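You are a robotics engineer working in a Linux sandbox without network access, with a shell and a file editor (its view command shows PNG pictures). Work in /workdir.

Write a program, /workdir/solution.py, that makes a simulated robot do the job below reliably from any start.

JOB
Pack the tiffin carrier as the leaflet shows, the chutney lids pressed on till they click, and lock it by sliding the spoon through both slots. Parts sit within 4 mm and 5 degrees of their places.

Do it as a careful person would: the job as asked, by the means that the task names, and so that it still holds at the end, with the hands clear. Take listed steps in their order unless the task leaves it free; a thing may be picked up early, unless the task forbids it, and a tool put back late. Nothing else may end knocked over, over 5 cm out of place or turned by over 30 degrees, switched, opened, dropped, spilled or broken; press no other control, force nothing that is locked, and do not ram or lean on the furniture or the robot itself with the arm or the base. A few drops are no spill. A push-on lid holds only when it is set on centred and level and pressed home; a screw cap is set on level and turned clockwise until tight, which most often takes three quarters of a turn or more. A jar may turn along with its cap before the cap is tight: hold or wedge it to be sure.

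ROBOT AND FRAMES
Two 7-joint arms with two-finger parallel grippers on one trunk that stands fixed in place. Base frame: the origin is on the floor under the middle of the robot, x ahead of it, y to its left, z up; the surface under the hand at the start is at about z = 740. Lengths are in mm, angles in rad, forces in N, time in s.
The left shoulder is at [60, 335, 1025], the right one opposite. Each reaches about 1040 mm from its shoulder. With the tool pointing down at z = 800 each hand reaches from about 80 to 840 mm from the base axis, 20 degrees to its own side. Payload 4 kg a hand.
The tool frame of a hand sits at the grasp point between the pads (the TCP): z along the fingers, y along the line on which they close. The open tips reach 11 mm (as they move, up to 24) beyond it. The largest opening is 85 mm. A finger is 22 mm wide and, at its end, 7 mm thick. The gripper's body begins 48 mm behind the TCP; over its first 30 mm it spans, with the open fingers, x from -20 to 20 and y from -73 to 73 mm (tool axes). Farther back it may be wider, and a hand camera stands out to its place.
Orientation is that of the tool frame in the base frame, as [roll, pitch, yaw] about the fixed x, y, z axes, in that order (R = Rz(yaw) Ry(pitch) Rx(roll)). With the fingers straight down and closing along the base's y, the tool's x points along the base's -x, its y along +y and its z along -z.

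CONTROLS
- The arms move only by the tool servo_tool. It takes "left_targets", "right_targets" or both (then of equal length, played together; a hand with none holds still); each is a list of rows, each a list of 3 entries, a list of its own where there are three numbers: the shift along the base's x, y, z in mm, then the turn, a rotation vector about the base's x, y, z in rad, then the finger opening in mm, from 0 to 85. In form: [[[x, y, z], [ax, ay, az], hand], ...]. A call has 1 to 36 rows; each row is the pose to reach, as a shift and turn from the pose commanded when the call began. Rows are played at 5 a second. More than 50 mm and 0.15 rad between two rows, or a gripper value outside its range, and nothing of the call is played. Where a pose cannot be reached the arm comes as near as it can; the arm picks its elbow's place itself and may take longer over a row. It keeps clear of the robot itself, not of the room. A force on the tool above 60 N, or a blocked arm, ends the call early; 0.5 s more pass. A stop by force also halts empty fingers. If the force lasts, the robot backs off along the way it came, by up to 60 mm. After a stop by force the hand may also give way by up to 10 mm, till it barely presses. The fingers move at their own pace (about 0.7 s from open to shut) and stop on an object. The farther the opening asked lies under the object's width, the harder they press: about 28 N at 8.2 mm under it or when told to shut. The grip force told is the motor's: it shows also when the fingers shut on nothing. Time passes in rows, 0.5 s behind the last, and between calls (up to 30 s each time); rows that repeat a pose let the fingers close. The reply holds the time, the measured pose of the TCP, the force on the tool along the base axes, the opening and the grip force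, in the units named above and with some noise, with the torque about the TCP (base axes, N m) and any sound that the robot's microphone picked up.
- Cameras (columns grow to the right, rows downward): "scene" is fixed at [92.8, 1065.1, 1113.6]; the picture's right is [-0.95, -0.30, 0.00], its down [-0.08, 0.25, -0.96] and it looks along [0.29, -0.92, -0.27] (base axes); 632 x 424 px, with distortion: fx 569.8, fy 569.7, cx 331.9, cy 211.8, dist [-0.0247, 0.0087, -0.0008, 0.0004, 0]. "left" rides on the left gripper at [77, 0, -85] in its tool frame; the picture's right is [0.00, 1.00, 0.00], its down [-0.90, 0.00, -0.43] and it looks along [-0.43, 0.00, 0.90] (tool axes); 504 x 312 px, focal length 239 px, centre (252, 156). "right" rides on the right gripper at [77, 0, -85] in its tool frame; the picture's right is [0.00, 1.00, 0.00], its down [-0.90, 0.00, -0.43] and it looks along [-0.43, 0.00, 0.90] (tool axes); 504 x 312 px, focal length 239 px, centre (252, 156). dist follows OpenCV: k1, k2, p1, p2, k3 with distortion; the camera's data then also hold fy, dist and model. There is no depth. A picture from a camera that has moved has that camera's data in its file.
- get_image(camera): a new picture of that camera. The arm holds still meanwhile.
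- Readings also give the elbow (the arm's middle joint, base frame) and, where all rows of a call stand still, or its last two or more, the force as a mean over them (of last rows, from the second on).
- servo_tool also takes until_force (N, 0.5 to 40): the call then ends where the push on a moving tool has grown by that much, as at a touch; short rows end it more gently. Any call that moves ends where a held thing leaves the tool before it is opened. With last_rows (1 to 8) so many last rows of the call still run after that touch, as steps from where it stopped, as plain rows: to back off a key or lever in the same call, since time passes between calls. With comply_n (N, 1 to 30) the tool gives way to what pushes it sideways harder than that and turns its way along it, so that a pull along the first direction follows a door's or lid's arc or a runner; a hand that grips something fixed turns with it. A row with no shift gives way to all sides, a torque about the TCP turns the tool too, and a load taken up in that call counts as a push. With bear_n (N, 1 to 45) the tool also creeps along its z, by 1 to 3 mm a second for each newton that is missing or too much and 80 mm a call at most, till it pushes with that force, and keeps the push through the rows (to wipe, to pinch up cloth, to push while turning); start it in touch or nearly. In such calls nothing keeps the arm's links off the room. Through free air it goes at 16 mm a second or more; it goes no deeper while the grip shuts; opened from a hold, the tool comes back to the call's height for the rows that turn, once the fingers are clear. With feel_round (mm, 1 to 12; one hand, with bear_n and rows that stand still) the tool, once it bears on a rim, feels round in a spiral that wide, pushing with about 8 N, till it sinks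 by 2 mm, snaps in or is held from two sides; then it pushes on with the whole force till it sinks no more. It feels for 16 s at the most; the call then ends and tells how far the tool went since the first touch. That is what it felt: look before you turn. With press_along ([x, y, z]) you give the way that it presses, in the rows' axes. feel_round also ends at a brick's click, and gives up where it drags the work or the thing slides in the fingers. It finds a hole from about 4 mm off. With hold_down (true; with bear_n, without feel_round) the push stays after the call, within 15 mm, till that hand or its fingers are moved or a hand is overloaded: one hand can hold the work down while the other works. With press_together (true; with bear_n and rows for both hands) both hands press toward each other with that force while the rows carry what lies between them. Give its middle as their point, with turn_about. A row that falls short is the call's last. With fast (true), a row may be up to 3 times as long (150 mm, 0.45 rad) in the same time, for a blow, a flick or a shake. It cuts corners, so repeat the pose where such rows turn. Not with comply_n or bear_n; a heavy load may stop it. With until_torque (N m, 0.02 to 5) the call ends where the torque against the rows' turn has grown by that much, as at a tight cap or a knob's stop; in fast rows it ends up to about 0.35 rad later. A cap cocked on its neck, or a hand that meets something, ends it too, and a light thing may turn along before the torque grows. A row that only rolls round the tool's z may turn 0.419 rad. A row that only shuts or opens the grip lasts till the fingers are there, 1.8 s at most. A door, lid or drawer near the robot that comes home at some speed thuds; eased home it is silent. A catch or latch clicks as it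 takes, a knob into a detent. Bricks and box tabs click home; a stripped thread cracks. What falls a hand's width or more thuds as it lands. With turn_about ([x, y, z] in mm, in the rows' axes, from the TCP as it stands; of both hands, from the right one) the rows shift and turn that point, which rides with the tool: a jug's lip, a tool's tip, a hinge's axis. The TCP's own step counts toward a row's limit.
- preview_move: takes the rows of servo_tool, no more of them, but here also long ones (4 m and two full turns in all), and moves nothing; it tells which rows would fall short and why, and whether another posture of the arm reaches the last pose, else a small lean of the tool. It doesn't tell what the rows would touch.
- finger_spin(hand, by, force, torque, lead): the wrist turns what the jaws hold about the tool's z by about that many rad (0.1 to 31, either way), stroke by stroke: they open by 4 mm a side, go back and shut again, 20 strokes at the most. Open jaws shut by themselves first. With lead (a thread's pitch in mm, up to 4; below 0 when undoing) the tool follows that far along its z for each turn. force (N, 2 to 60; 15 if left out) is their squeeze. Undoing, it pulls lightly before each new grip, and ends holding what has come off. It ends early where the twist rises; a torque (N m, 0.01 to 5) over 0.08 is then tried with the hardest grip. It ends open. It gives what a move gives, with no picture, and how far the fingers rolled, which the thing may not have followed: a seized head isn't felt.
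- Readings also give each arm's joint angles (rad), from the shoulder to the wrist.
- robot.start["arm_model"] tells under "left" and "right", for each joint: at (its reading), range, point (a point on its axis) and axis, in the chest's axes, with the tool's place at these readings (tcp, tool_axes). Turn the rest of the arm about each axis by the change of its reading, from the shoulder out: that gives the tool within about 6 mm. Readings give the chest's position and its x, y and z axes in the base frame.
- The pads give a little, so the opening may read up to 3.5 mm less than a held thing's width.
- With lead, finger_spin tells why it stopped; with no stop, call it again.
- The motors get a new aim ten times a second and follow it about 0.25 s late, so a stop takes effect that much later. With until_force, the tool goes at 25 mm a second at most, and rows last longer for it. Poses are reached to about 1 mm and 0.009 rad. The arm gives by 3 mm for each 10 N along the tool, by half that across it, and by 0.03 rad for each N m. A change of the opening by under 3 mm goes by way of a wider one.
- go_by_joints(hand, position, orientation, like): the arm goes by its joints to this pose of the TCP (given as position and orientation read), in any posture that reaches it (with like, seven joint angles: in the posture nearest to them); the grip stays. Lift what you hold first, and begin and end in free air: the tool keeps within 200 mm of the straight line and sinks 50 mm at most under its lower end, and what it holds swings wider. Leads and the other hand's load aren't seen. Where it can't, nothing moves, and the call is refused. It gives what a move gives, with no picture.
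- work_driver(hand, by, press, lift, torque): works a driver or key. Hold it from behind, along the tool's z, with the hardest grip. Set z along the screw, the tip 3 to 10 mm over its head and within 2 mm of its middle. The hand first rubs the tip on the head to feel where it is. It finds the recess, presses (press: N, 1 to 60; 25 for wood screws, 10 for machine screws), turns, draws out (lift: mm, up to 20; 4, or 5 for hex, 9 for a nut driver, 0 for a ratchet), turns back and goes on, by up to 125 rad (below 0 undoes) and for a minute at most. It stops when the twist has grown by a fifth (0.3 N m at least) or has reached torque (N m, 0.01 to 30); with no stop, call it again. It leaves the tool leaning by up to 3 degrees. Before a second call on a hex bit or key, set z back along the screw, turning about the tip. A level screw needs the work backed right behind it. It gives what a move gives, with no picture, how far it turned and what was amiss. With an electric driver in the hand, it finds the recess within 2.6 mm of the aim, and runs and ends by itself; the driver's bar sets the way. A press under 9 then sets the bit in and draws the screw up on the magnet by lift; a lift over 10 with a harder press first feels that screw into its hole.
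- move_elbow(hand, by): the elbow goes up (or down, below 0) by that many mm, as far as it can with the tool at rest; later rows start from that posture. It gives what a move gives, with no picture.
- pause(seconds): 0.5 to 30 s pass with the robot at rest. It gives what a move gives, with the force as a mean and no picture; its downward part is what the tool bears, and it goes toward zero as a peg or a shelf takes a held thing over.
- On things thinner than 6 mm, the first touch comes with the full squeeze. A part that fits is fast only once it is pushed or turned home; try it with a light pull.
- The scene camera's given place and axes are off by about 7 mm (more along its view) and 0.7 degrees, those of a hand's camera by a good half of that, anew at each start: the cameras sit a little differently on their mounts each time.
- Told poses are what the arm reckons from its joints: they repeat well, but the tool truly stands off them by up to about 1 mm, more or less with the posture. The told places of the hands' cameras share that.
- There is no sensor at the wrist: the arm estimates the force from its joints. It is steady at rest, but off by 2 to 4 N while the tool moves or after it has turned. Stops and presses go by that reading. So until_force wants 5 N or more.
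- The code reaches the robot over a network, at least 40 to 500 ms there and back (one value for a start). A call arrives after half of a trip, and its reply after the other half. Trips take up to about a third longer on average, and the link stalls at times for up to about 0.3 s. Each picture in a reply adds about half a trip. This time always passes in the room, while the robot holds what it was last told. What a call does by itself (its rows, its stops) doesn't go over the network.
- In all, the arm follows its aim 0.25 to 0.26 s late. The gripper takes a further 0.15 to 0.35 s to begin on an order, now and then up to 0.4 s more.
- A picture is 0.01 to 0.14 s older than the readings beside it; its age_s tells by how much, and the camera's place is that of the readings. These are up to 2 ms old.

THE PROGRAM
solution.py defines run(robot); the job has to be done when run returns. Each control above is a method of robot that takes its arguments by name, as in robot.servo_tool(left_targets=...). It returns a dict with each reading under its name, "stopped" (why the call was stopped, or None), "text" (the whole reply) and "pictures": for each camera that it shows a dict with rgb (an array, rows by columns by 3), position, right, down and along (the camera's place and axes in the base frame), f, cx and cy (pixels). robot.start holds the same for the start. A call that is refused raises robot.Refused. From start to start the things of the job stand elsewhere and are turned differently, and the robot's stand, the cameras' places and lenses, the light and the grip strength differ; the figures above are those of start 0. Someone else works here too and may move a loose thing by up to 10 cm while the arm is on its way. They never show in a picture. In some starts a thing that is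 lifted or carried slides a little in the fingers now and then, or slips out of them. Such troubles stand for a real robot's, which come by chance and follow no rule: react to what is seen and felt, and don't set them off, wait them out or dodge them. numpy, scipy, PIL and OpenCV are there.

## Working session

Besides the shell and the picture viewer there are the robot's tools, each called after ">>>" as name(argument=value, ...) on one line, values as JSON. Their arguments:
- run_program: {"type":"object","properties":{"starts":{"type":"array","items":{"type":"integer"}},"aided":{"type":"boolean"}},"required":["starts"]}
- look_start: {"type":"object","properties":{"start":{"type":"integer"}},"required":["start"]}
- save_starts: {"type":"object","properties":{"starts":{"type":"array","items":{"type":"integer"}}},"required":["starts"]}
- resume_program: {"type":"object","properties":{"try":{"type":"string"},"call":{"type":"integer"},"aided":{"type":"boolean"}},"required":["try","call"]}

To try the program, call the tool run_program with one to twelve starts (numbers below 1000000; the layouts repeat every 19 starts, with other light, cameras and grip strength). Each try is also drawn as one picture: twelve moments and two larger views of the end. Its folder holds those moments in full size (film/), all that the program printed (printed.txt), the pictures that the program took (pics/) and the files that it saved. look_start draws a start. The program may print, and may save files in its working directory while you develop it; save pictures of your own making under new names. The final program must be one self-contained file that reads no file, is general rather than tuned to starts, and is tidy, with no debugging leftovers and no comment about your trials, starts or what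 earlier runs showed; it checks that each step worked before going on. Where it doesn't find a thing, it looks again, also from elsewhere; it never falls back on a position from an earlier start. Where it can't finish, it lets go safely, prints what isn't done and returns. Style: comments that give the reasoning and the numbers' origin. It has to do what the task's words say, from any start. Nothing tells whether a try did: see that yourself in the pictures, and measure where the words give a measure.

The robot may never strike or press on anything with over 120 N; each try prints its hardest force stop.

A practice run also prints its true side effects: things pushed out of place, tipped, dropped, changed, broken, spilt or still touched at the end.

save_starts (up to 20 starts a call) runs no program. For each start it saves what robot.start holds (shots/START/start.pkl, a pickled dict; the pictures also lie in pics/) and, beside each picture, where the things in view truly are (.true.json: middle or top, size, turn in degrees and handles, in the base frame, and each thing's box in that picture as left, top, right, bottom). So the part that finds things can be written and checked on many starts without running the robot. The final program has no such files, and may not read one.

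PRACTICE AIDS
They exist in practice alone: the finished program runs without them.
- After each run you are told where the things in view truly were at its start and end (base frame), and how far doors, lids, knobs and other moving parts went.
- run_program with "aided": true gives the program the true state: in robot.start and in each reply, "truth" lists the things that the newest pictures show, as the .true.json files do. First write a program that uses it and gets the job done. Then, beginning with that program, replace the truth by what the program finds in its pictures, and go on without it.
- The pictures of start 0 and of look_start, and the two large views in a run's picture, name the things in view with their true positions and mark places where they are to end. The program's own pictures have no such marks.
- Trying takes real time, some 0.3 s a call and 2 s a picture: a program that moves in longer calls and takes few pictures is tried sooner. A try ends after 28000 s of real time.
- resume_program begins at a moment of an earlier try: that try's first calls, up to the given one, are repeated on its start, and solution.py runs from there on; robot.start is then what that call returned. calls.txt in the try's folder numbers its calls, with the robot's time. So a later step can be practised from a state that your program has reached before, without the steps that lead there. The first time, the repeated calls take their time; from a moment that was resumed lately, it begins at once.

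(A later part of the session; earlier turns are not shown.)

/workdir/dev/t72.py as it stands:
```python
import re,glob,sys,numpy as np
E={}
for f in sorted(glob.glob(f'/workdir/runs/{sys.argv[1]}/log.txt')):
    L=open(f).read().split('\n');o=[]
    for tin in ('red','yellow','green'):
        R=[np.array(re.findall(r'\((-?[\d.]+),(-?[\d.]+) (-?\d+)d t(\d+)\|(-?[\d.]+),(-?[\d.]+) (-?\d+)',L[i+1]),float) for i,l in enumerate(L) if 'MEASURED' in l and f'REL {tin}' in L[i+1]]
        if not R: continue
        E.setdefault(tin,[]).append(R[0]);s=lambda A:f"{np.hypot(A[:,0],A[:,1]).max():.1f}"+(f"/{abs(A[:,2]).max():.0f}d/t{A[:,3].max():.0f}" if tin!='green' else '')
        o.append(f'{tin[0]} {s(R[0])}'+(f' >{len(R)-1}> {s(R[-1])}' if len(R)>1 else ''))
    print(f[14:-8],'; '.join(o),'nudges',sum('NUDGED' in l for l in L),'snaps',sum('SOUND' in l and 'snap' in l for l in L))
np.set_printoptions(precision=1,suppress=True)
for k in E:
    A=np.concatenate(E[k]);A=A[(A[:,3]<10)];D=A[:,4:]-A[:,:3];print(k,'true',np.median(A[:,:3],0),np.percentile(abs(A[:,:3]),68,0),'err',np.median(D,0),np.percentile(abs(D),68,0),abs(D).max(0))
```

>>> run_program(starts=[100,101,102,103,104,105,106,107,108,109,110,111], aided=true)

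```text
start 100: the program ran to its end; ended at 1738 s after 987 calls; force stops 0; side effects: none; picture: runs/026_start100/film.png
truly, at the start (base frame, mm): tiffin frame middle [573.0, 219.0, 845.0], turned -94.0 degrees; red-banded tin middle [574.0, 420.0, 772.0], turned -90.0 degrees; yellow-banded tin middle [424.0, 590.0, 772.0], turned -90.0 degrees; green-banded tin middle [424.0, 420.0, 772.0], turned -90.0 degrees; fried pakoda middle [402.0, 211.0, 752.0], turned -150.0 degrees; fried pakoda middle [471.0, -241.0, 752.0], turned 123.0 degrees; fried pakoda middle [383.0, 65.0, 756.0], turned -16.0 degrees; fried pakoda middle [476.0, -87.0, 756.0], turned 6.0 degrees; fried pakoda middle [331.0, 281.0, 752.0], turned 103.0 degrees; fried pakoda middle [465.0, 8.0, 756.0], turned 160.0 degrees; hard-boiled egg middle [679.0, -54.0, 760.0], turned -57.0 degrees; hard-boiled egg middle [361.0, -261.0, 760.0], turned 45.0 degrees; mint chutney pot middle [525.0, 78.0, 760.0], turned 146.0 degrees; tomato chutney pot middle [542.0, -239.0, 756.0], turned -2.0 degrees; tiffin lid middle [574.0, 590.0, 755.0], turned -90.0 degrees; locking spoon middle [601.0, -44.0, 757.0], turned -90.0 degrees
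truly, at the end (base frame, mm): tiffin frame middle [573.0, 219.0, 845.0], turned -94.0 degrees; red-banded tin middle [573.0, 219.0, 774.0], turned -94.0 degrees; yellow-banded tin middle [573.0, 218.0, 826.0], turned -94.0 degrees; green-banded tin middle [573.0, 220.0, 878.0], turned -93.0 degrees; tiffin lid middle [573.0, 218.0, 913.0], turned -94.0 degrees; locking spoon middle [571.0, 199.0, 925.0], turned -93.0 degrees; folded yellow t-shirt middle [533.0, -509.0, 770.0], turned -89.0 degrees; red tray middle [499.0, 505.0, 746.0], turned -90.0 degrees; folded yellow t-shirt middle [537.0, -505.0, 750.0], turned -91.0 degrees
sim 1737.5 real 2818 pics 155

start 101: the program ran to its end; ended at 1681 s after 1009 calls; force stops 0; side effects: none; picture: runs/026_start101/film.png
truly, at the start (base frame, mm): tiffin frame middle [558.0, 176.0, 845.0], turned -95.0 degrees; red-banded tin middle [598.0, 365.0, 772.0], turned -91.0 degrees; yellow-banded tin middle [450.0, 537.0, 772.0], turned -91.0 degrees; green-banded tin middle [448.0, 367.0, 772.0], turned -91.0 degrees; fried pakoda middle [676.0, 178.0, 752.0], turned -8.0 degrees; fried pakoda middle [419.0, -6.0, 756.0], turned 70.0 degrees; fried pakoda middle [404.0, 91.0, 752.0], turned 84.0 degrees; fried pakoda middle [585.0, -68.0, 756.0], turned 48.0 degrees; fried pakoda middle [418.0, 222.0, 752.0], turned -138.0 degrees; fried pakoda middle [726.0, -139.0, 752.0], turned 78.0 degrees; hard-boiled egg middle [510.0, -185.0, 764.0], turned 98.0 degrees; hard-boiled egg middle [413.0, -268.0, 760.0], turned -117.0 degrees; mint chutney pot middle [356.0, -116.0, 756.0], turned 18.0 degrees; tomato chutney pot middle [504.0, -303.0, 756.0], turned -10.0 degrees; tiffin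 lid middle [600.0, 535.0, 755.0], turned -91.0 degrees; locking spoon middle [651.0, -94.0, 757.0], turned -90.0 degrees
truly, at the end (base frame, mm): tiffin frame middle [558.0, 176.0, 845.0], turned -95.0 degrees; red-banded tin middle [558.0, 176.0, 774.0], turned -95.0 degrees; yellow-banded tin middle [558.0, 176.0, 826.0], turned -95.0 degrees; green-banded tin middle [559.0, 177.0, 878.0], turned -96.0 degrees; tiffin lid middle [559.0, 177.0, 913.0], turned -95.0 degrees; locking spoon middle [558.0, 158.0, 925.0], turned -96.0 degrees; folded yellow t-shirt middle [583.0, -559.0, 770.0], turned -89.0 degrees; red tray middle [524.0, 451.0, 746.0], turned -91.0 degrees; folded yellow t-shirt middle [587.0, -555.0, 750.0], turned -91.0 degrees
sim 1680.6 real 2783 pics 158

start 102: the program ran to its end; ended at 1853 s after 1037 calls; force stops 0; side effects: none; picture: runs/026_start102/film.png
truly, at the start (base frame, mm): tiffin frame middle [463.0, 228.0, 845.0], turned -90.0 degrees; red-banded tin middle [524.0, 420.0, 772.0], turned -90.0 degrees; yellow-banded tin middle [374.0, 590.0, 772.0], turned -90.0 degrees; green-banded tin middle [374.0, 420.0, 772.0], turned -90.0 degrees; fried pakoda middle [575.0, 173.0, 752.0], turned -53.0 degrees; fried pakoda middle [259.0, 278.0, 752.0], turned 140.0 degrees; fried pakoda middle [400.0, -247.0, 752.0], turned 110.0 degrees; fried pakoda middle [441.0, 0.0, 756.0], turned 123.0 degrees; fried pakoda middle [346.0, 232.0, 752.0], turned -70.0 degrees; fried pakoda middle [344.0, -304.0, 752.0], turned -84.0 degrees; hard-boiled egg middle [345.0, -142.0, 764.0], turned -90.0 degrees; hard-boiled egg middle [363.0, -65.0, 764.0], turned -116.0 degrees; mint chutney pot middle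 [274.0, 23.0, 756.0], turned -136.0 degrees; tomato chutney pot middle [280.0, 197.0, 756.0], turned -165.0 degrees; tiffin lid middle [524.0, 590.0, 755.0], turned -90.0 degrees; locking spoon middle [551.0, -43.0, 757.0], turned -90.0 degrees
truly, at the end (base frame, mm): tiffin frame middle [463.0, 228.0, 845.0], turned -90.0 degrees; red-banded tin middle [463.0, 228.0, 774.0], turned -90.0 degrees; yellow-banded tin middle [463.0, 227.0, 826.0], turned -90.0 degrees; green-banded tin middle [464.0, 226.0, 878.0], turned -89.0 degrees; tiffin lid middle [465.0, 227.0, 913.0], turned -90.0 degrees; locking spoon middle [465.0, 209.0, 925.0], turned -90.0 degrees; folded yellow t-shirt middle [483.0, -509.0, 770.0], turned -89.0 degrees; red tray middle [449.0, 505.0, 746.0], turned -90.0 degrees; folded yellow t-shirt middle [487.0, -505.0, 750.0], turned -91.0 degrees
the green pot slipped out of the fingers
SHORT (practice: spoon let go before the far slot)
sim 1852.6 real 3047 pics 162

start 103: the program ran to its end; ended at 1617 s after 937 calls; force stops 0; side effects: none; picture: runs/026_start103/film.png
truly, at the start (base frame, mm): tiffin frame middle [505.0, 52.0, 845.0], turned -90.0 degrees; red-banded tin middle [574.0, 270.0, 772.0], turned -90.0 degrees; yellow-banded tin middle [424.0, 440.0, 772.0], turned -90.0 degrees; green-banded tin middle [424.0, 270.0, 772.0], turned -90.0 degrees; fried pakoda middle [368.0, 52.0, 752.0], turned 25.0 degrees; fried pakoda middle [411.0, -73.0, 756.0], turned -78.0 degrees; fried pakoda middle [319.0, -197.0, 752.0], turned 92.0 degrees; fried pakoda middle [628.0, 29.0, 752.0], turned 106.0 degrees; fried pakoda middle [378.0, -8.0, 752.0], turned 65.0 degrees; fried pakoda middle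 [310.0, -115.0, 752.0], turned 41.0 degrees; hard-boiled egg middle [455.0, -406.0, 760.0], turned -113.0 degrees; hard-boiled egg middle [516.0, -319.0, 764.0], turned -6.0 degrees; mint chutney pot middle [537.0, -85.0, 760.0], turned -90.0 degrees; tomato chutney pot middle [674.0, -231.0, 756.0], turned -71.0 degrees; tiffin lid middle [574.0, 440.0, 755.0], turned -90.0 degrees; locking spoon middle [601.0, -193.0, 757.0], turned -90.0 degrees
truly, at the end (base frame, mm): tiffin frame middle [505.0, 52.0, 845.0], turned -90.0 degrees; red-banded tin middle [504.0, 52.0, 774.0], turned -90.0 degrees; yellow-banded tin middle [505.0, 51.0, 826.0], turned -90.0 degrees; green-banded tin middle [505.0, 53.0, 878.0], turned -90.0 degrees; tiffin lid middle [506.0, 52.0, 913.0], turned -90.0 degrees; locking spoon middle [504.0, 33.0, 925.0], turned -89.0 degrees; folded yellow t-shirt middle [534.0, -659.0, 770.0], turned -89.0 degrees; folded yellow t-shirt middle [537.0, -655.0, 750.0], turned -91.0 degrees; red tray middle [499.0, 355.0, 746.0], turned -90.0 degrees
the red pot lid is not where it was
sim 1616.9 real 2744 pics 150

start 104: the program ran to its end; ended at 1705 s after 1014 calls; force stops 0; side effects: none; picture: runs/026_start104/film.png
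truly, at the start (base frame, mm): tiffin frame middle [406.0, 211.0, 845.0], turned -96.0 degrees; red-banded tin middle [474.0, 420.0, 772.0], turned -90.0 degrees; yellow-banded tin middle [324.0, 590.0, 772.0], turned -90.0 degrees; green-banded tin middle [324.0, 420.0, 772.0], turned -90.0 degrees; fried pakoda middle [291.0, 67.0, 756.0], turned -90.0 degrees; fried pakoda middle [439.0, -253.0, 752.0], turned -14.0 degrees; fried pakoda middle [218.0, -27.0, 752.0], turned -167.0 degrees; fried pakoda middle [364.0, 20.0, 756.0], turned -147.0 degrees; fried pakoda middle [633.0, -39.0, 752.0], turned 87.0 degrees; fried pakoda middle [227.0, -91.0, 752.0], turned 126.0 degrees; hard-boiled egg middle [227.0, -174.0, 761.0], turned 9.0 degrees; hard-boiled egg middle [367.0, -142.0, 764.0], turned -90.0 degrees; mint chutney pot middle [360.0, -254.0, 756.0], turned -79.0 degrees; tomato chutney pot middle [279.0, 215.0, 756.0], turned 14.0 degrees; tiffin lid middle [474.0, 590.0, 755.0], turned -90.0 degrees; locking spoon middle [501.0, -43.0, 757.0], turned -90.0 degrees
truly, at the end (base frame, mm): tiffin frame middle [406.0, 211.0, 845.0], turned -96.0 degrees; red-banded tin middle [406.0, 211.0, 774.0], turned -96.0 degrees; yellow-banded tin middle [405.0, 210.0, 826.0], turned -95.0 degrees; green-banded tin middle [404.0, 210.0, 878.0], turned -96.0 degrees; tiffin lid middle [405.0, 210.0, 913.0], turned -96.0 degrees; locking spoon middle [404.0, 192.0, 925.0], turned -96.0 degrees; folded yellow t-shirt middle [433.0, -509.0, 770.0], turned -89.0 degrees; folded yellow t-shirt middle [437.0, -505.0, 750.0], turned -91.0 degrees; red tray middle [399.0, 505.0, 746.0], turned -90.0 degrees
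the left arm has wound itself up
sim 1704.9 real 2867 pics 156

start 105: the program ran to its end; ended at 2257 s after 1234 calls; force stops 0; side effects: none; picture: runs/026_start105/film.png
truly, at the start (base frame, mm): tiffin frame middle [491.0, 220.0, 845.0], turned 111.0 degrees; red-banded tin middle [569.0, 422.0, 772.0], turned -90.0 degrees; yellow-banded tin middle [419.0, 592.0, 772.0], turned -90.0 degrees; green-banded tin middle [419.0, 422.0, 772.0], turned -90.0 degrees; fried pakoda middle [348.0, 288.0, 752.0], turned 37.0 degrees; fried pakoda middle [467.0, -144.0, 756.0], turned 90.0 degrees; fried pakoda middle [542.0, -132.0, 756.0], turned -95.0 degrees; fried pakoda middle [323.0, 7.0, 752.0], turned -40.0 degrees; fried pakoda middle [630.0, 258.0, 752.0], turned 69.0 degrees; fried pakoda middle [414.0, -70.0, 756.0], turned -38.0 degrees; hard-boiled egg middle [395.0, -142.0, 764.0], turned -90.0 degrees; hard-boiled egg middle [680.0, -63.0, 760.0], turned -73.0 degrees; mint chutney pot middle [526.0, 79.0, 760.0], turned -5.0 degrees; tomato chutney pot middle [398.0, -253.0, 756.0], turned -166.0 degrees; tiffin lid middle [569.0, 592.0, 755.0], turned -90.0 degrees; locking spoon middle [601.0, -44.0, 757.0], turned -90.0 degrees
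truly, at the end (base frame, mm): tiffin frame middle [491.0, 220.0, 845.0], turned 111.0 degrees; red-banded tin middle [491.0, 220.0, 774.0], turned -68.0 degrees; yellow-banded tin middle [491.0, 221.0, 826.0], turned -69.0 degrees; green-banded tin middle [491.0, 221.0, 878.0], turned -68.0 degrees; tiffin lid middle [491.0, 221.0, 913.0], turned -68.0 degrees; locking spoon middle [498.0, 201.0, 925.0], turned -69.0 degrees; folded yellow t-shirt middle [533.0, -509.0, 770.0], turned -89.0 degrees; red tray middle [494.0, 507.0, 746.0], turned -90.0 degrees; folded yellow t-shirt middle [537.0, -505.0, 750.0], turned -91.0 degrees
SHORT (practice: spoon let go before the far slot)
sim 2256.7 real 3675 pics 177

start 106: the program ran to its end; ended at 1809 s after 1034 calls; force stops 0; side effects: none; picture: runs/026_start106/film.png
truly, at the start (base frame, mm): tiffin frame middle [411.0, 108.0, 845.0], turned -80.0 degrees; red-banded tin middle [456.0, 308.0, 772.0], turned -93.0 degrees; yellow-banded tin middle [316.0, 487.0, 772.0], turned -93.0 degrees; green-banded tin middle [306.0, 317.0, 772.0], turned -93.0 degrees; fried pakoda middle [252.0, 132.0, 752.0], turned -67.0 degrees; fried pakoda middle [529.0, 45.0, 752.0], turned 1.0 degrees; fried pakoda middle [577.0, -147.0, 752.0], turned 95.0 degrees; fried pakoda middle [289.0, -193.0, 756.0], turned 174.0 degrees; fried pakoda middle [353.0, -93.0, 756.0], turned 178.0 degrees; fried pakoda middle [287.0, -63.0, 756.0], turned -7.0 degrees; hard-boiled egg middle [567.0, -216.0, 760.0], turned 168.0 degrees; hard-boiled egg middle [367.0, -242.0, 764.0], turned -90.0 degrees; mint chutney pot middle [552.0, -350.0, 756.0], turned 148.0 degrees; tomato chutney pot middle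 [425.0, -63.0, 760.0], turned -113.0 degrees; tiffin lid middle [465.0, 478.0, 755.0], turned -93.0 degrees; locking spoon middle [501.0, -143.0, 757.0], turned -90.0 degrees
truly, at the end (base frame, mm): tiffin frame middle [411.0, 108.0, 845.0], turned -80.0 degrees; red-banded tin middle [412.0, 109.0, 774.0], turned -79.0 degrees; yellow-banded tin middle [412.0, 108.0, 826.0], turned -79.0 degrees; green-banded tin middle [412.0, 109.0, 878.0], turned -80.0 degrees; tiffin lid middle [412.0, 108.0, 913.0], turned -79.0 degrees; locking spoon middle [415.0, 91.0, 925.0], turned -80.0 degrees; folded yellow t-shirt middle [433.0, -609.0, 770.0], turned -89.0 degrees; folded yellow t-shirt middle [437.0, -605.0, 750.0], turned -91.0 degrees; red tray middle [386.0, 398.0, 746.0], turned -93.0 degrees
the pakoda slipped out of the fingers
the pakoda is not where it was
the green tin slipped out of the fingers
sim 1809.0 real 3018 pics 170

start 107: the program ran to its end; ended at 2096 s after 1128 calls; force stops 0; side effects: none; picture: runs/026_start107/film.png
truly, at the start (base frame, mm): tiffin frame middle [401.0, 154.0, 845.0], turned 0.0 degrees; red-banded tin middle [524.0, 370.0, 772.0], turned -90.0 degrees; yellow-banded tin middle [374.0, 540.0, 772.0], turned -90.0 degrees; green-banded tin middle [374.0, 370.0, 772.0], turned -90.0 degrees; fried pakoda middle [294.0, 210.0, 752.0], turned -78.0 degrees; fried pakoda middle [549.0, 133.0, 752.0], turned 106.0 degrees; fried pakoda middle [284.0, -245.0, 752.0], turned 102.0 degrees; fried pakoda middle [378.0, -45.0, 756.0], turned 138.0 degrees; fried pakoda middle [562.0, 214.0, 752.0], turned 22.0 degrees; fried pakoda middle [270.0, -169.0, 752.0], turned -11.0 degrees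; hard-boiled egg middle [727.0, -188.0, 760.0], turned 81.0 degrees; hard-boiled egg middle [275.0, -58.0, 760.0], turned -40.0 degrees; mint chutney pot middle [466.0, -30.0, 760.0], turned -173.0 degrees; tomato chutney pot middle [392.0, -311.0, 756.0], turned -22.0 degrees; tiffin lid middle [524.0, 540.0, 755.0], turned -90.0 degrees; locking spoon middle [551.0, -93.0, 757.0], turned -90.0 degrees
truly, at the end (base frame, mm): tiffin frame middle [401.0, 154.0, 845.0], turned 0.0 degrees; red-banded tin middle [402.0, 154.0, 774.0], turned 180.0 degrees; yellow-banded tin middle [401.0, 154.0, 826.0], turned 180.0 degrees; green-banded tin middle [401.0, 155.0, 878.0], turned 179.0 degrees; tiffin lid middle [400.0, 154.0, 913.0], turned 180.0 degrees; locking spoon middle [381.0, 155.0, 925.0], turned -180.0 degrees; folded yellow t-shirt middle [483.0, -559.0, 770.0], turned -89.0 degrees; folded yellow t-shirt middle [487.0, -555.0, 750.0], turned -91.0 degrees; red tray middle [449.0, 455.0, 746.0], turned -90.0 degrees
the pakoda slipped out of the fingers
the pakoda slipped out of the fingers
SHORT (practice: spoon let go before the far slot)
sim 2095.6 real 3386 pics 175

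start 108: the program ran to its end; ended at 1882 s after 1069 calls; force stops 0; side effects: none; picture: runs/026_start108/film.png
truly, at the start (base frame, mm): tiffin frame middle [412.0, 180.0, 845.0], turned -91.0 degrees; red-banded tin middle [514.0, 372.0, 772.0], turned -88.0 degrees; yellow-banded tin middle [358.0, 536.0, 772.0], turned -88.0 degrees; green-banded tin middle [365.0, 367.0, 772.0], turned -88.0 degrees; fried pakoda middle [575.0, 154.0, 752.0], turned 171.0 degrees; fried pakoda middle [392.0, 24.0, 756.0], turned -19.0 degrees; fried pakoda middle [465.0, -198.0, 756.0], turned 46.0 degrees; fried pakoda middle [384.0, -356.0, 752.0], turned -35.0 degrees; fried pakoda middle [294.0, 103.0, 752.0], turned -136.0 degrees; fried pakoda middle [679.0, -182.0, 752.0], turned -161.0 degrees; hard-boiled egg middle [456.0, 31.0, 764.0], turned 99.0 degrees; hard-boiled egg middle [620.0, -296.0, 760.0], turned 17.0 degrees; mint chutney pot middle [273.0, -5.0, 756.0], turned 28.0 degrees; tomato chutney pot middle [392.0, -136.0, 760.0], turned 70.0 degrees; tiffin lid middle [508.0, 542.0, 755.0], turned -88.0 degrees; locking spoon middle [551.0, -94.0, 757.0], turned -90.0 degrees
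truly, at the end (base frame, mm): tiffin frame middle [412.0, 180.0, 845.0], turned -91.0 degrees; red-banded tin middle [412.0, 181.0, 774.0], turned -91.0 degrees; yellow-banded tin middle [412.0, 179.0, 826.0], turned -91.0 degrees; green-banded tin middle [413.0, 181.0, 878.0], turned -92.0 degrees; tiffin lid middle [412.0, 179.0, 913.0], turned -92.0 degrees; locking spoon middle [412.0, 161.0, 925.0], turned -92.0 degrees; folded yellow t-shirt middle [483.0, -559.0, 770.0], turned -89.0 degrees; folded yellow t-shirt middle [487.0, -555.0, 750.0], turned -91.0 degrees; red tray middle [436.0, 454.0, 746.0], turned -88.0 degrees
the pakoda slipped out of the fingers
the left arm has wound itself up
sim 1881.5 real 3101 pics 167

start 109: the program ran to its end; ended at 1526 s after 925 calls; force stops 0; side effects: none; picture: runs/026_start109/film.png
truly, at the start (base frame, mm): tiffin frame middle [455.0, 217.0, 845.0], turned -87.0 degrees; red-banded tin middle [497.0, 411.0, 772.0], turned -90.0 degrees; yellow-banded tin middle [347.0, 580.0, 772.0], turned -90.0 degrees; green-banded tin middle [347.0, 410.0, 772.0], turned -90.0 degrees; fried pakoda middle [567.0, 269.0, 752.0], turned -87.0 degrees; fried pakoda middle [443.0, -263.0, 752.0], turned 173.0 degrees; fried pakoda middle [272.0, 30.0, 752.0], turned -140.0 degrees; fried pakoda middle [625.0, -105.0, 752.0], turned -100.0 degrees; fried pakoda middle [403.0, 7.0, 756.0], turned 178.0 degrees; fried pakoda middle [401.0, -142.0, 756.0], turned 102.0 degrees; hard-boiled egg middle [345.0, -142.0, 764.0], turned -90.0 degrees; hard-boiled egg middle [351.0, -258.0, 760.0], turned 130.0 degrees; mint chutney pot middle [317.0, 165.0, 756.0], turned 129.0 degrees; tomato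 chutney pot middle [407.0, -70.0, 760.0], turned 65.0 degrees; tiffin lid middle [497.0, 581.0, 755.0], turned -90.0 degrees; locking spoon middle [551.0, -43.0, 757.0], turned -90.0 degrees
truly, at the end (base frame, mm): tiffin frame middle [455.0, 217.0, 845.0], turned -87.0 degrees; red-banded tin middle [454.0, 216.0, 774.0], turned -87.0 degrees; yellow-banded tin middle [455.0, 216.0, 826.0], turned -87.0 degrees; green-banded tin middle [456.0, 215.0, 878.0], turned -87.0 degrees; tiffin lid middle [456.0, 217.0, 913.0], turned -87.0 degrees; locking spoon middle [457.0, 198.0, 925.0], turned -87.0 degrees; folded yellow t-shirt middle [483.0, -509.0, 770.0], turned -89.0 degrees; red tray middle [422.0, 495.0, 746.0], turned -90.0 degrees; folded yellow t-shirt middle [487.0, -505.0, 750.0], turned -91.0 degrees
sim 1525.7 real 2590 pics 151

start 110: the program ran to its end; ended at 2189 s after 1274 calls; force stops 0; side effects: none; picture: runs/026_start110/film.png
truly, at the start (base frame, mm): tiffin frame middle [527.0, 162.0, 845.0], turned -87.0 degrees; red-banded tin middle [574.0, 370.0, 772.0], turned -90.0 degrees; yellow-banded tin middle [424.0, 540.0, 772.0], turned -90.0 degrees; green-banded tin middle [424.0, 370.0, 772.0], turned -90.0 degrees; fried pakoda middle [366.0, 221.0, 752.0], turned -2.0 degrees; fried pakoda middle [331.0, -188.0, 752.0], turned 117.0 degrees; fried pakoda middle [469.0, -203.0, 756.0], turned 46.0 degrees; fried pakoda middle [737.0, -181.0, 752.0], turned 125.0 degrees; fried pakoda middle [453.0, -43.0, 756.0], turned 178.0 degrees; fried pakoda middle [351.0, -308.0, 752.0], turned -145.0 degrees; hard-boiled egg middle [384.0, 21.0, 764.0], turned -146.0 degrees; hard-boiled egg middle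 [539.0, -312.0, 760.0], turned 13.0 degrees; mint chutney pot middle [339.0, 104.0, 756.0], turned 14.0 degrees; tomato chutney pot middle [485.0, 28.0, 760.0], turned 23.0 degrees; tiffin lid middle [574.0, 540.0, 755.0], turned -90.0 degrees; locking spoon middle [601.0, -94.0, 757.0], turned -90.0 degrees
truly, at the end (base frame, mm): tiffin frame middle [527.0, 162.0, 845.0], turned -87.0 degrees; red-banded tin middle [527.0, 161.0, 774.0], turned -87.0 degrees; yellow-banded tin middle [527.0, 161.0, 826.0], turned -87.0 degrees; green-banded tin middle [528.0, 160.0, 878.0], turned -87.0 degrees; tiffin lid middle [527.0, 162.0, 913.0], turned -87.0 degrees; locking spoon middle [529.0, 141.0, 925.0], turned -87.0 degrees; folded yellow t-shirt middle [533.0, -559.0, 770.0], turned -89.0 degrees; red tray middle [499.0, 455.0, 746.0], turned -90.0 degrees; folded yellow t-shirt middle [537.0, -555.0, 750.0], turned -91.0 degrees
sim 2188.9 real 3511 pics 182

start 111: the program ran to its end; ended at 1773 s after 1026 calls; force stops 0; side effects: none; picture: runs/026_start111/film.png
truly, at the start (base frame, mm): tiffin frame middle [357.0, 70.0, 845.0], turned 78.0 degrees; red-banded tin middle [474.0, 270.0, 772.0], turned -90.0 degrees; yellow-banded tin middle [324.0, 440.0, 772.0], turned -90.0 degrees; green-banded tin middle [324.0, 270.0, 772.0], turned -90.0 degrees; fried pakoda middle [226.0, 65.0, 752.0], turned 173.0 degrees; fried pakoda middle [232.0, 5.0, 752.0], turned -25.0 degrees; fried pakoda middle [589.0, -215.0, 752.0], turned -44.0 degrees; fried pakoda middle [500.0, 129.0, 752.0], turned -122.0 degrees; fried pakoda middle [378.0, -393.0, 752.0], turned 125.0 degrees; fried pakoda middle [469.0, -406.0, 752.0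], turned 10.0 degrees; hard-boiled egg middle [254.0, -390.0, 760.0], turned -152.0 degrees; hard-boiled egg middle [366.0, -102.0, 764.0], turned 158.0 degrees; mint chutney pot middle [437.0, -85.0, 760.0], turned -90.0 degrees; tomato chutney pot middle [360.0, -174.0, 760.0], turned 115.0 degrees; tiffin lid middle [474.0, 440.0, 755.0], turned -90.0 degrees; locking spoon middle [501.0, -193.0, 757.0], turned -90.0 degrees
truly, at the end (base frame, mm): tiffin frame middle [357.0, 71.0, 845.0], turned 79.0 degrees; red-banded tin middle [356.0, 71.0, 774.0], turned -101.0 degrees; yellow-banded tin middle [357.0, 71.0, 826.0], turned -101.0 degrees; green-banded tin middle [356.0, 70.0, 878.0], turned -101.0 degrees; tiffin lid middle [356.0, 72.0, 913.0], turned -101.0 degrees; locking spoon middle [354.0, 52.0, 925.0], turned -102.0 degrees; folded yellow t-shirt middle [434.0, -659.0, 770.0], turned -89.0 degrees; folded yellow t-shirt middle [437.0, -655.0, 750.0], turned -91.0 degrees; red tray middle [399.0, 355.0, 746.0], turned -90.0 degrees
the pakoda slipped out of the fingers
sim 1773.1 real 2958 pics 162
```

```bash
cd /workdir && python dev/t72.py '026*' 2>&1 | cut -c1-260
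```

```text
026_start100 r 3.4/3d/t0 >1> 2.1/3d/t0; y 2.4/2d/t2 >1> 1.2/3d/t2; g 2.1 nudges 3 snaps 2
026_start101 r 4.6/3d/t0 >3> 1.5/3d/t0; y 3.4/3d/t2 >1> 1.6/3d/t2; g 0.9 nudges 5 snaps 2
026_start102 r 2.8/5d/t0 >1> 2.6/1d/t0; y 3.2/5d/t2 >1> 1.4/2d/t2; g 2.1 nudges 5 snaps 2
026_start103 r 2.3/7d/t0 >1> 2.5/4d/t0; y 2.0/3d/t2; g 2.2 nudges 3 snaps 2
026_start104 r 2.8/6d/t0 >1> 2.7/3d/t0; y 4.3/2d/t2 >1> 2.1/2d/t2; g 1.9 nudges 4 snaps 2
026_start105 r 4.0/8d/t0 >6> 2.6/2d/t0; y 2.0/1d/t2; g 1.9 nudges 12 snaps 2
026_start106 r 1.6/2d/t0; y 2.8/4d/t2 >1> 1.3/2d/t2; g 1.6 nudges 1 snaps 2
026_start107 r 9.0/18d/t0 >2> 1.6/1d/t0; y 2.2/1d/t2 >1> 2.2/0d/t2; g 2.0 >1> 0.0 nudges 5 snaps 2
026_start108 r 3.0/4d/t0 >1> 2.3/4d/t0; y 3.0/6d/t2 >1> 1.8/2d/t2; g 2.0 nudges 4 snaps 2
026_start109 r 2.5/5d/t0 >1> 2.5/2d/t0; y 2.0/5d/t2 >1> 1.9/1d/t2; g 1.9 nudges 2 snaps 2
026_start110 r 3.0/6d/t0 >3> 2.5/2d/t0; y 3.1/2d/t2 >1> 1.3/0d/t2; g 1.2 nudges 5 snaps 2
026_start111 r 2.1/5d/t0 >2> 1.9/2d/t0; y 0.9/4d/t2 >1> 0.5/0d/t2; g 1.5 nudges 4 snaps 2
red true [-0.1  0.2  0. ] [0.9 1.6 2. ] err [-0.5  0.3  0. ] [0.6 0.5 1. ] [1.2 1.4 4. ]
yellow true [ 1.1 -0.1  0. ] [2.  1.  2.6] err [-0.3  0.   0. ] [0.5 0.5 1. ] [1.2 1.  3. ]
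green true [ 0.  0. 12.] [  1.8   0.7 115.5] err [ 0.2  0.1 74. ] [  0.7   0.7 155.3] [  2.1   1.6 335. ]
```

```bash
cd /workdir && for s in 102 105 107; do echo == $s; grep -A200 SHORT runs/026_start$s/log.txt | grep -A60 "push_home" | grep -v "frame err\|  frame" | cut -c1-170 | head -24; done
```

```text
== 102
== 105
== 107
```

```bash
cd /workdir && for s in 102 105 107; do echo == $s; tail -22 runs/026_start$s/log.txt | grep -v "  frame" | cut -c1-170; done
```

```text
== 102
1796s c1002   feel_to left 0.5 [-0.1 -0.5  0.1] z 950.5 F [1.2, -2.3, 0.0]
1797s c1004 look v159_l_watch__look [508.6 298.2 981.9] [-158   45   36] w 85.2 q3 0.3
1799s c1005 WATCH moved 0.0 aim [0. 0. 0.] tip [-63.4   0.2 189.4] dip -0.07 held [64.3  0.1 20.9] -28.63 ([463.0, 228.0, 845.0], -90.0, 0) ([464.0, 179.0, 928.0], -90.0,
1800s c1006   grip 44.0 -> 43.9 0.1 F [1.4, -1.5, -1.0]
1814s c1015 look v160_r_look_from__look [ 454.3  175.6 1040.4] [-105  -25    0] w 85.2 q3 0.1
1814s c1015   sight tiffin lid 0.56 [464.  227.1 901.8] yaw -89.7 tilt 0.0 moved [-0.3  0.2 -0.2] [0. 0. 0.] err [-1.   0.1 -0.2] yaw 0.3 ttilt 0 dip 0.0
1814s c1015   sight spoon 0.63 [463.4 176.2 927.1] yaw -89.7 tilt 0.0 moved [ 0.2 -2.1  0.1] [ 0.  -0.  -0.1] err [-0.6 -2.8  2.1] yaw 0.3 ttilt 1 dip -0.0
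1819s c1018   grip 46.0 -> 46.4 0.1 F [1.5, 0.9, 0.7]
1822s c1019   feel_to left 0.4 [ 0.3 -0.3 -0.1] z 940.8 F [-1.3, -2.1, 0.8]
1824s c1020   grip 27.3 -> 31.9 19.6 F [-0.9, -1.5, 0.7]
1825s c1021 STOP stopped in row 5 (right hand): the force on the tool changed by as much as was asked; the commanded pose now lies on the row's line, as far along as the 
1827s c1022 STOP stopped in row 4 (right hand): the force on the tool changed by as much as was asked; the commanded pose now lies on the row's line, as far along as the 
1827s c1022   feel_to left 24.6 [  1.  -24.6  -0.1] z 940.8 F [-1.6, -2.3, -0.5]
1828s c1023   feel_to left 1.9 [-1.3  1.3  0.2] z 937.7 F [1.5, -0.5, -0.6]
1830s c1024   feel_to left 0.4 [-0.1 -0.3 -0.2] z 938.7 F [-0.4, -1.7, -0.9]
1832s c1025   grip 45.9 -> 45.6 0.1 F [-0.7, -1.3, -0.2]
1841s c1032 look v161_r_look_from__look [ 453.8  175.6 1039.7] [-105  -25    0] w 85.2 q3 0.0
1841s c1032   sight tiffin lid 0.55 [464.2 226.9 901.9] yaw -89.9 tilt 0.0 moved [ 0.2 -0.2 -0.1] [ 0.   0.  -0.1] err [-0.8 -0.1 -0.1] yaw 0.1 ttilt 0 dip 0.0
1841s c1032   sight spoon 0.59 [464.5 207.8 927.2] yaw -89.5 tilt 0.0 moved [1.6 1.1 0.1] [0.  0.  0.2] err [-0.5 -1.2  2.2] yaw 0.5 ttilt 0 dip 0.0
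1850s c1036 ELBOW [ 0.1  0.2  0.8  1.5 -0.1  1.6  0.2]
== 105
2200s c1200   feel_to left 0.3 [-0.1 -0.2  0.2] z 949.6 F [0.2, 0.3, -0.5]
2202s c1201   feel_to left 0.5 [-0.1  0.4 -0.3] z 949.1 F [0.9, -0.3, 0.0]
2203s c1203 look v174_l_watch__look [524.6 272.5 982.3] [-122   51   10] w 85.1 q3 0.1
2205s c1204 WATCH moved 0.0 aim [0. 0. 0.] tip [-64.1   0.4 188.9] dip -0.2 held [65.4 -0.1 19.5] -29.77 ([491.0, 220.0, 845.0], 111.0, 0) ([509.0, 175.0, 928.0], -69.0, 
2206s c1205   grip 44.0 -> 43.9 0.0 F [0.1, 0.3, -0.9]
2220s c1214 look v175_r_look_from__look [ 488.8  171.  1039.9] [-105  -26    0] w 85.1 q3 -0.2
2220s c1214   sight tiffin lid 0.53 [490.  221.9 901.6] yaw -68.6 tilt 0.0 moved [-0.6 -1.2 -0.3] [ 0.   0.  -0.1] err [-1.   0.9 -0.4] yaw -0.6 ttilt 0 dip 0.0
2220s c1214   sight spoon 0.50 [508.3 174.3 927. ] yaw -68.0 tilt 0.0 moved [ 1.  -0.4  0. ] [-0.   0.   0.8] err [-0.7 -0.7  2. ] yaw -0.0 ttilt 1 dip 0.0
2226s c1217   grip 46.0 -> 46.1 0.1 F [-0.8, -0.4, 2.1]
2229s c1218   feel_to left 0.4 [0.1 0.3 0.1] z 941.0 F [1.1, 0.1, -0.4]
2230s c1219   grip 25.7 -> 32.0 20.0 F [-0.4, 0.3, -0.3]
2232s c1220 STOP stopped in row 6 (right hand): the force on the tool changed by as much as was asked; the commanded pose now lies on the row's line, as far along as the 
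2234s c1221 STOP stopped in row 5 (right hand): the force on the tool changed by as much as was asked; the commanded pose now lies on the row's line, as far along as the 
2234s c1221   feel_to left 24.1 [  9.1 -22.3   0.4] z 941.3 F [1.7, -3.8, 1.0]
2235s c1222   feel_to left 4.0 [-2.2  3.3  0.5] z 938.0 F [-0.3, 1.8, 1.1]
2238s c1223   feel_to left 2.3 [ 1.8 -1.3 -0.5] z 938.4 F [1.2, -1.3, 3.5]
2239s c1224   grip 46.0 -> 45.5 0.0 F [1.3, 0.5, -0.6]
2248s c1231 look v176_r_look_from__look [ 488.5  169.3 1040.3] [-105  -26    0] w 85.1 q3 -0.2
2248s c1231   sight tiffin lid 0.52 [490.3 221.9 901.8] yaw -68.4 tilt 0.0 moved [ 0.3 -0.  -0.2] [0.  0.  0.2] err [-0.7  0.9 -0.2] yaw -0.4 ttilt 0 dip 0.0
2248s c1231   sight spoon 0.56 [497.5 201.1 927.1] yaw -68.4 tilt 0.0 moved [-0.  -0.2  0.1] [0.  0.  0.1] err [-0.5  0.1  2.1] yaw 0.6 ttilt 0 dip 0.0
== 107
2042s c1097   feel_to left 2.1 [ 1.6 -0.9 -1. ] z 936.6 F [-0.4, -1.7, -0.3]
2044s c1098 STOP stopped in row 5 (right hand): the force on the tool changed by as much as was asked; the commanded pose now lies on the row's line, as far along as the 
2046s c1099 STOP stopped in row 5 (right hand): the force on the tool changed by as much as was asked; the commanded pose now lies on the row's line, as far along as the 
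2048s c1100 STOP stopped in row 4 (right hand): the force on the tool changed by as much as was asked; the commanded pose now lies on the row's line, as far along as the 
2048s c1100   feel_to left 18.2 [-18.2  -0.1  -0.7] z 938.2 F [-3.8, 1.1, -1.0]
2049s c1101   feel_to left 2.6 [ 2.2 -0.6 -1.3] z 937.7 F [0.1, -0.7, -1.0]
2051s c1102   feel_to left 0.6 [-0.2  0.2  0.5] z 940.3 F [-0.9, -0.3, -0.5]
2053s c1103   grip 45.9 -> 46.0 0.0 F [-0.4, 0.1, 0.1]
2063s c1110 look v173_r_look_from__look [ 348.6  146.3 1040.8] [-165  -26    0] w 84.8 q3 -0.3
2063s c1110   sight tiffin lid 0.54 [400.8 155.2 899.8] yaw 179.9 tilt 0.0 moved [ 0.1  0.1 -2.2] [-0.  0. -0.] err [ 0.8  1.2 -2.2] yaw -0.1 ttilt 0 dip 0.0
2063s c1110   sight spoon 0.56 [378.3 154.  925.1] yaw 179.9 tilt 0.0 moved [-2.  -1.3  0.1] [ 0.  -0.  -0.1] err [0.3 1.  0.1] yaw 0.9 ttilt 0 dip -0.0
2069s c1113   grip 46.0 -> 46.0 0.1 F [-0.8, 0.7, 1.0]
2072s c1114   feel_to left 0.7 [-0.3 -0.5 -0.4] z 940.5 F [0.9, -0.6, -0.3]
2074s c1115   grip 27.5 -> 31.9 15.6 F [0.8, -0.3, 0.1]
2075s c1116   feel_to left 0.6 [0.3 0.3 0.5] z 941.4 F [0.0, -1.3, 0.1]
2076s c1117   grip 45.9 -> 46.0 0.0 F [0.1, -0.8, -0.2]
2086s c1124 look v174_r_look_from__look [ 348.3  146.6 1039.6] [-165  -25    0] w 84.8 q3 -0.3
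2086s c1124   sight tiffin lid 0.53 [400.7 155.2 900. ] yaw 179.9 tilt 0.0 moved [-0.1  0.1 -2. ] [-0.  0. -0.] err [ 0.7  1.2 -2. ] yaw -0.1 ttilt 0 dip 0.0
2086s c1124   sight spoon 0.56 [380.6 155.7 925.3] yaw -179.5 tilt 0.0 moved [0.6 0.3 0. ] [ 0.  -0.   0.5] err [-0.4  0.7  0.3] yaw 0.5 ttilt 0 dip -0.0
2096s c1128 ELBOW [-0.1  0.1  0.6  1.5 -0.1  1.6  0.1]
```

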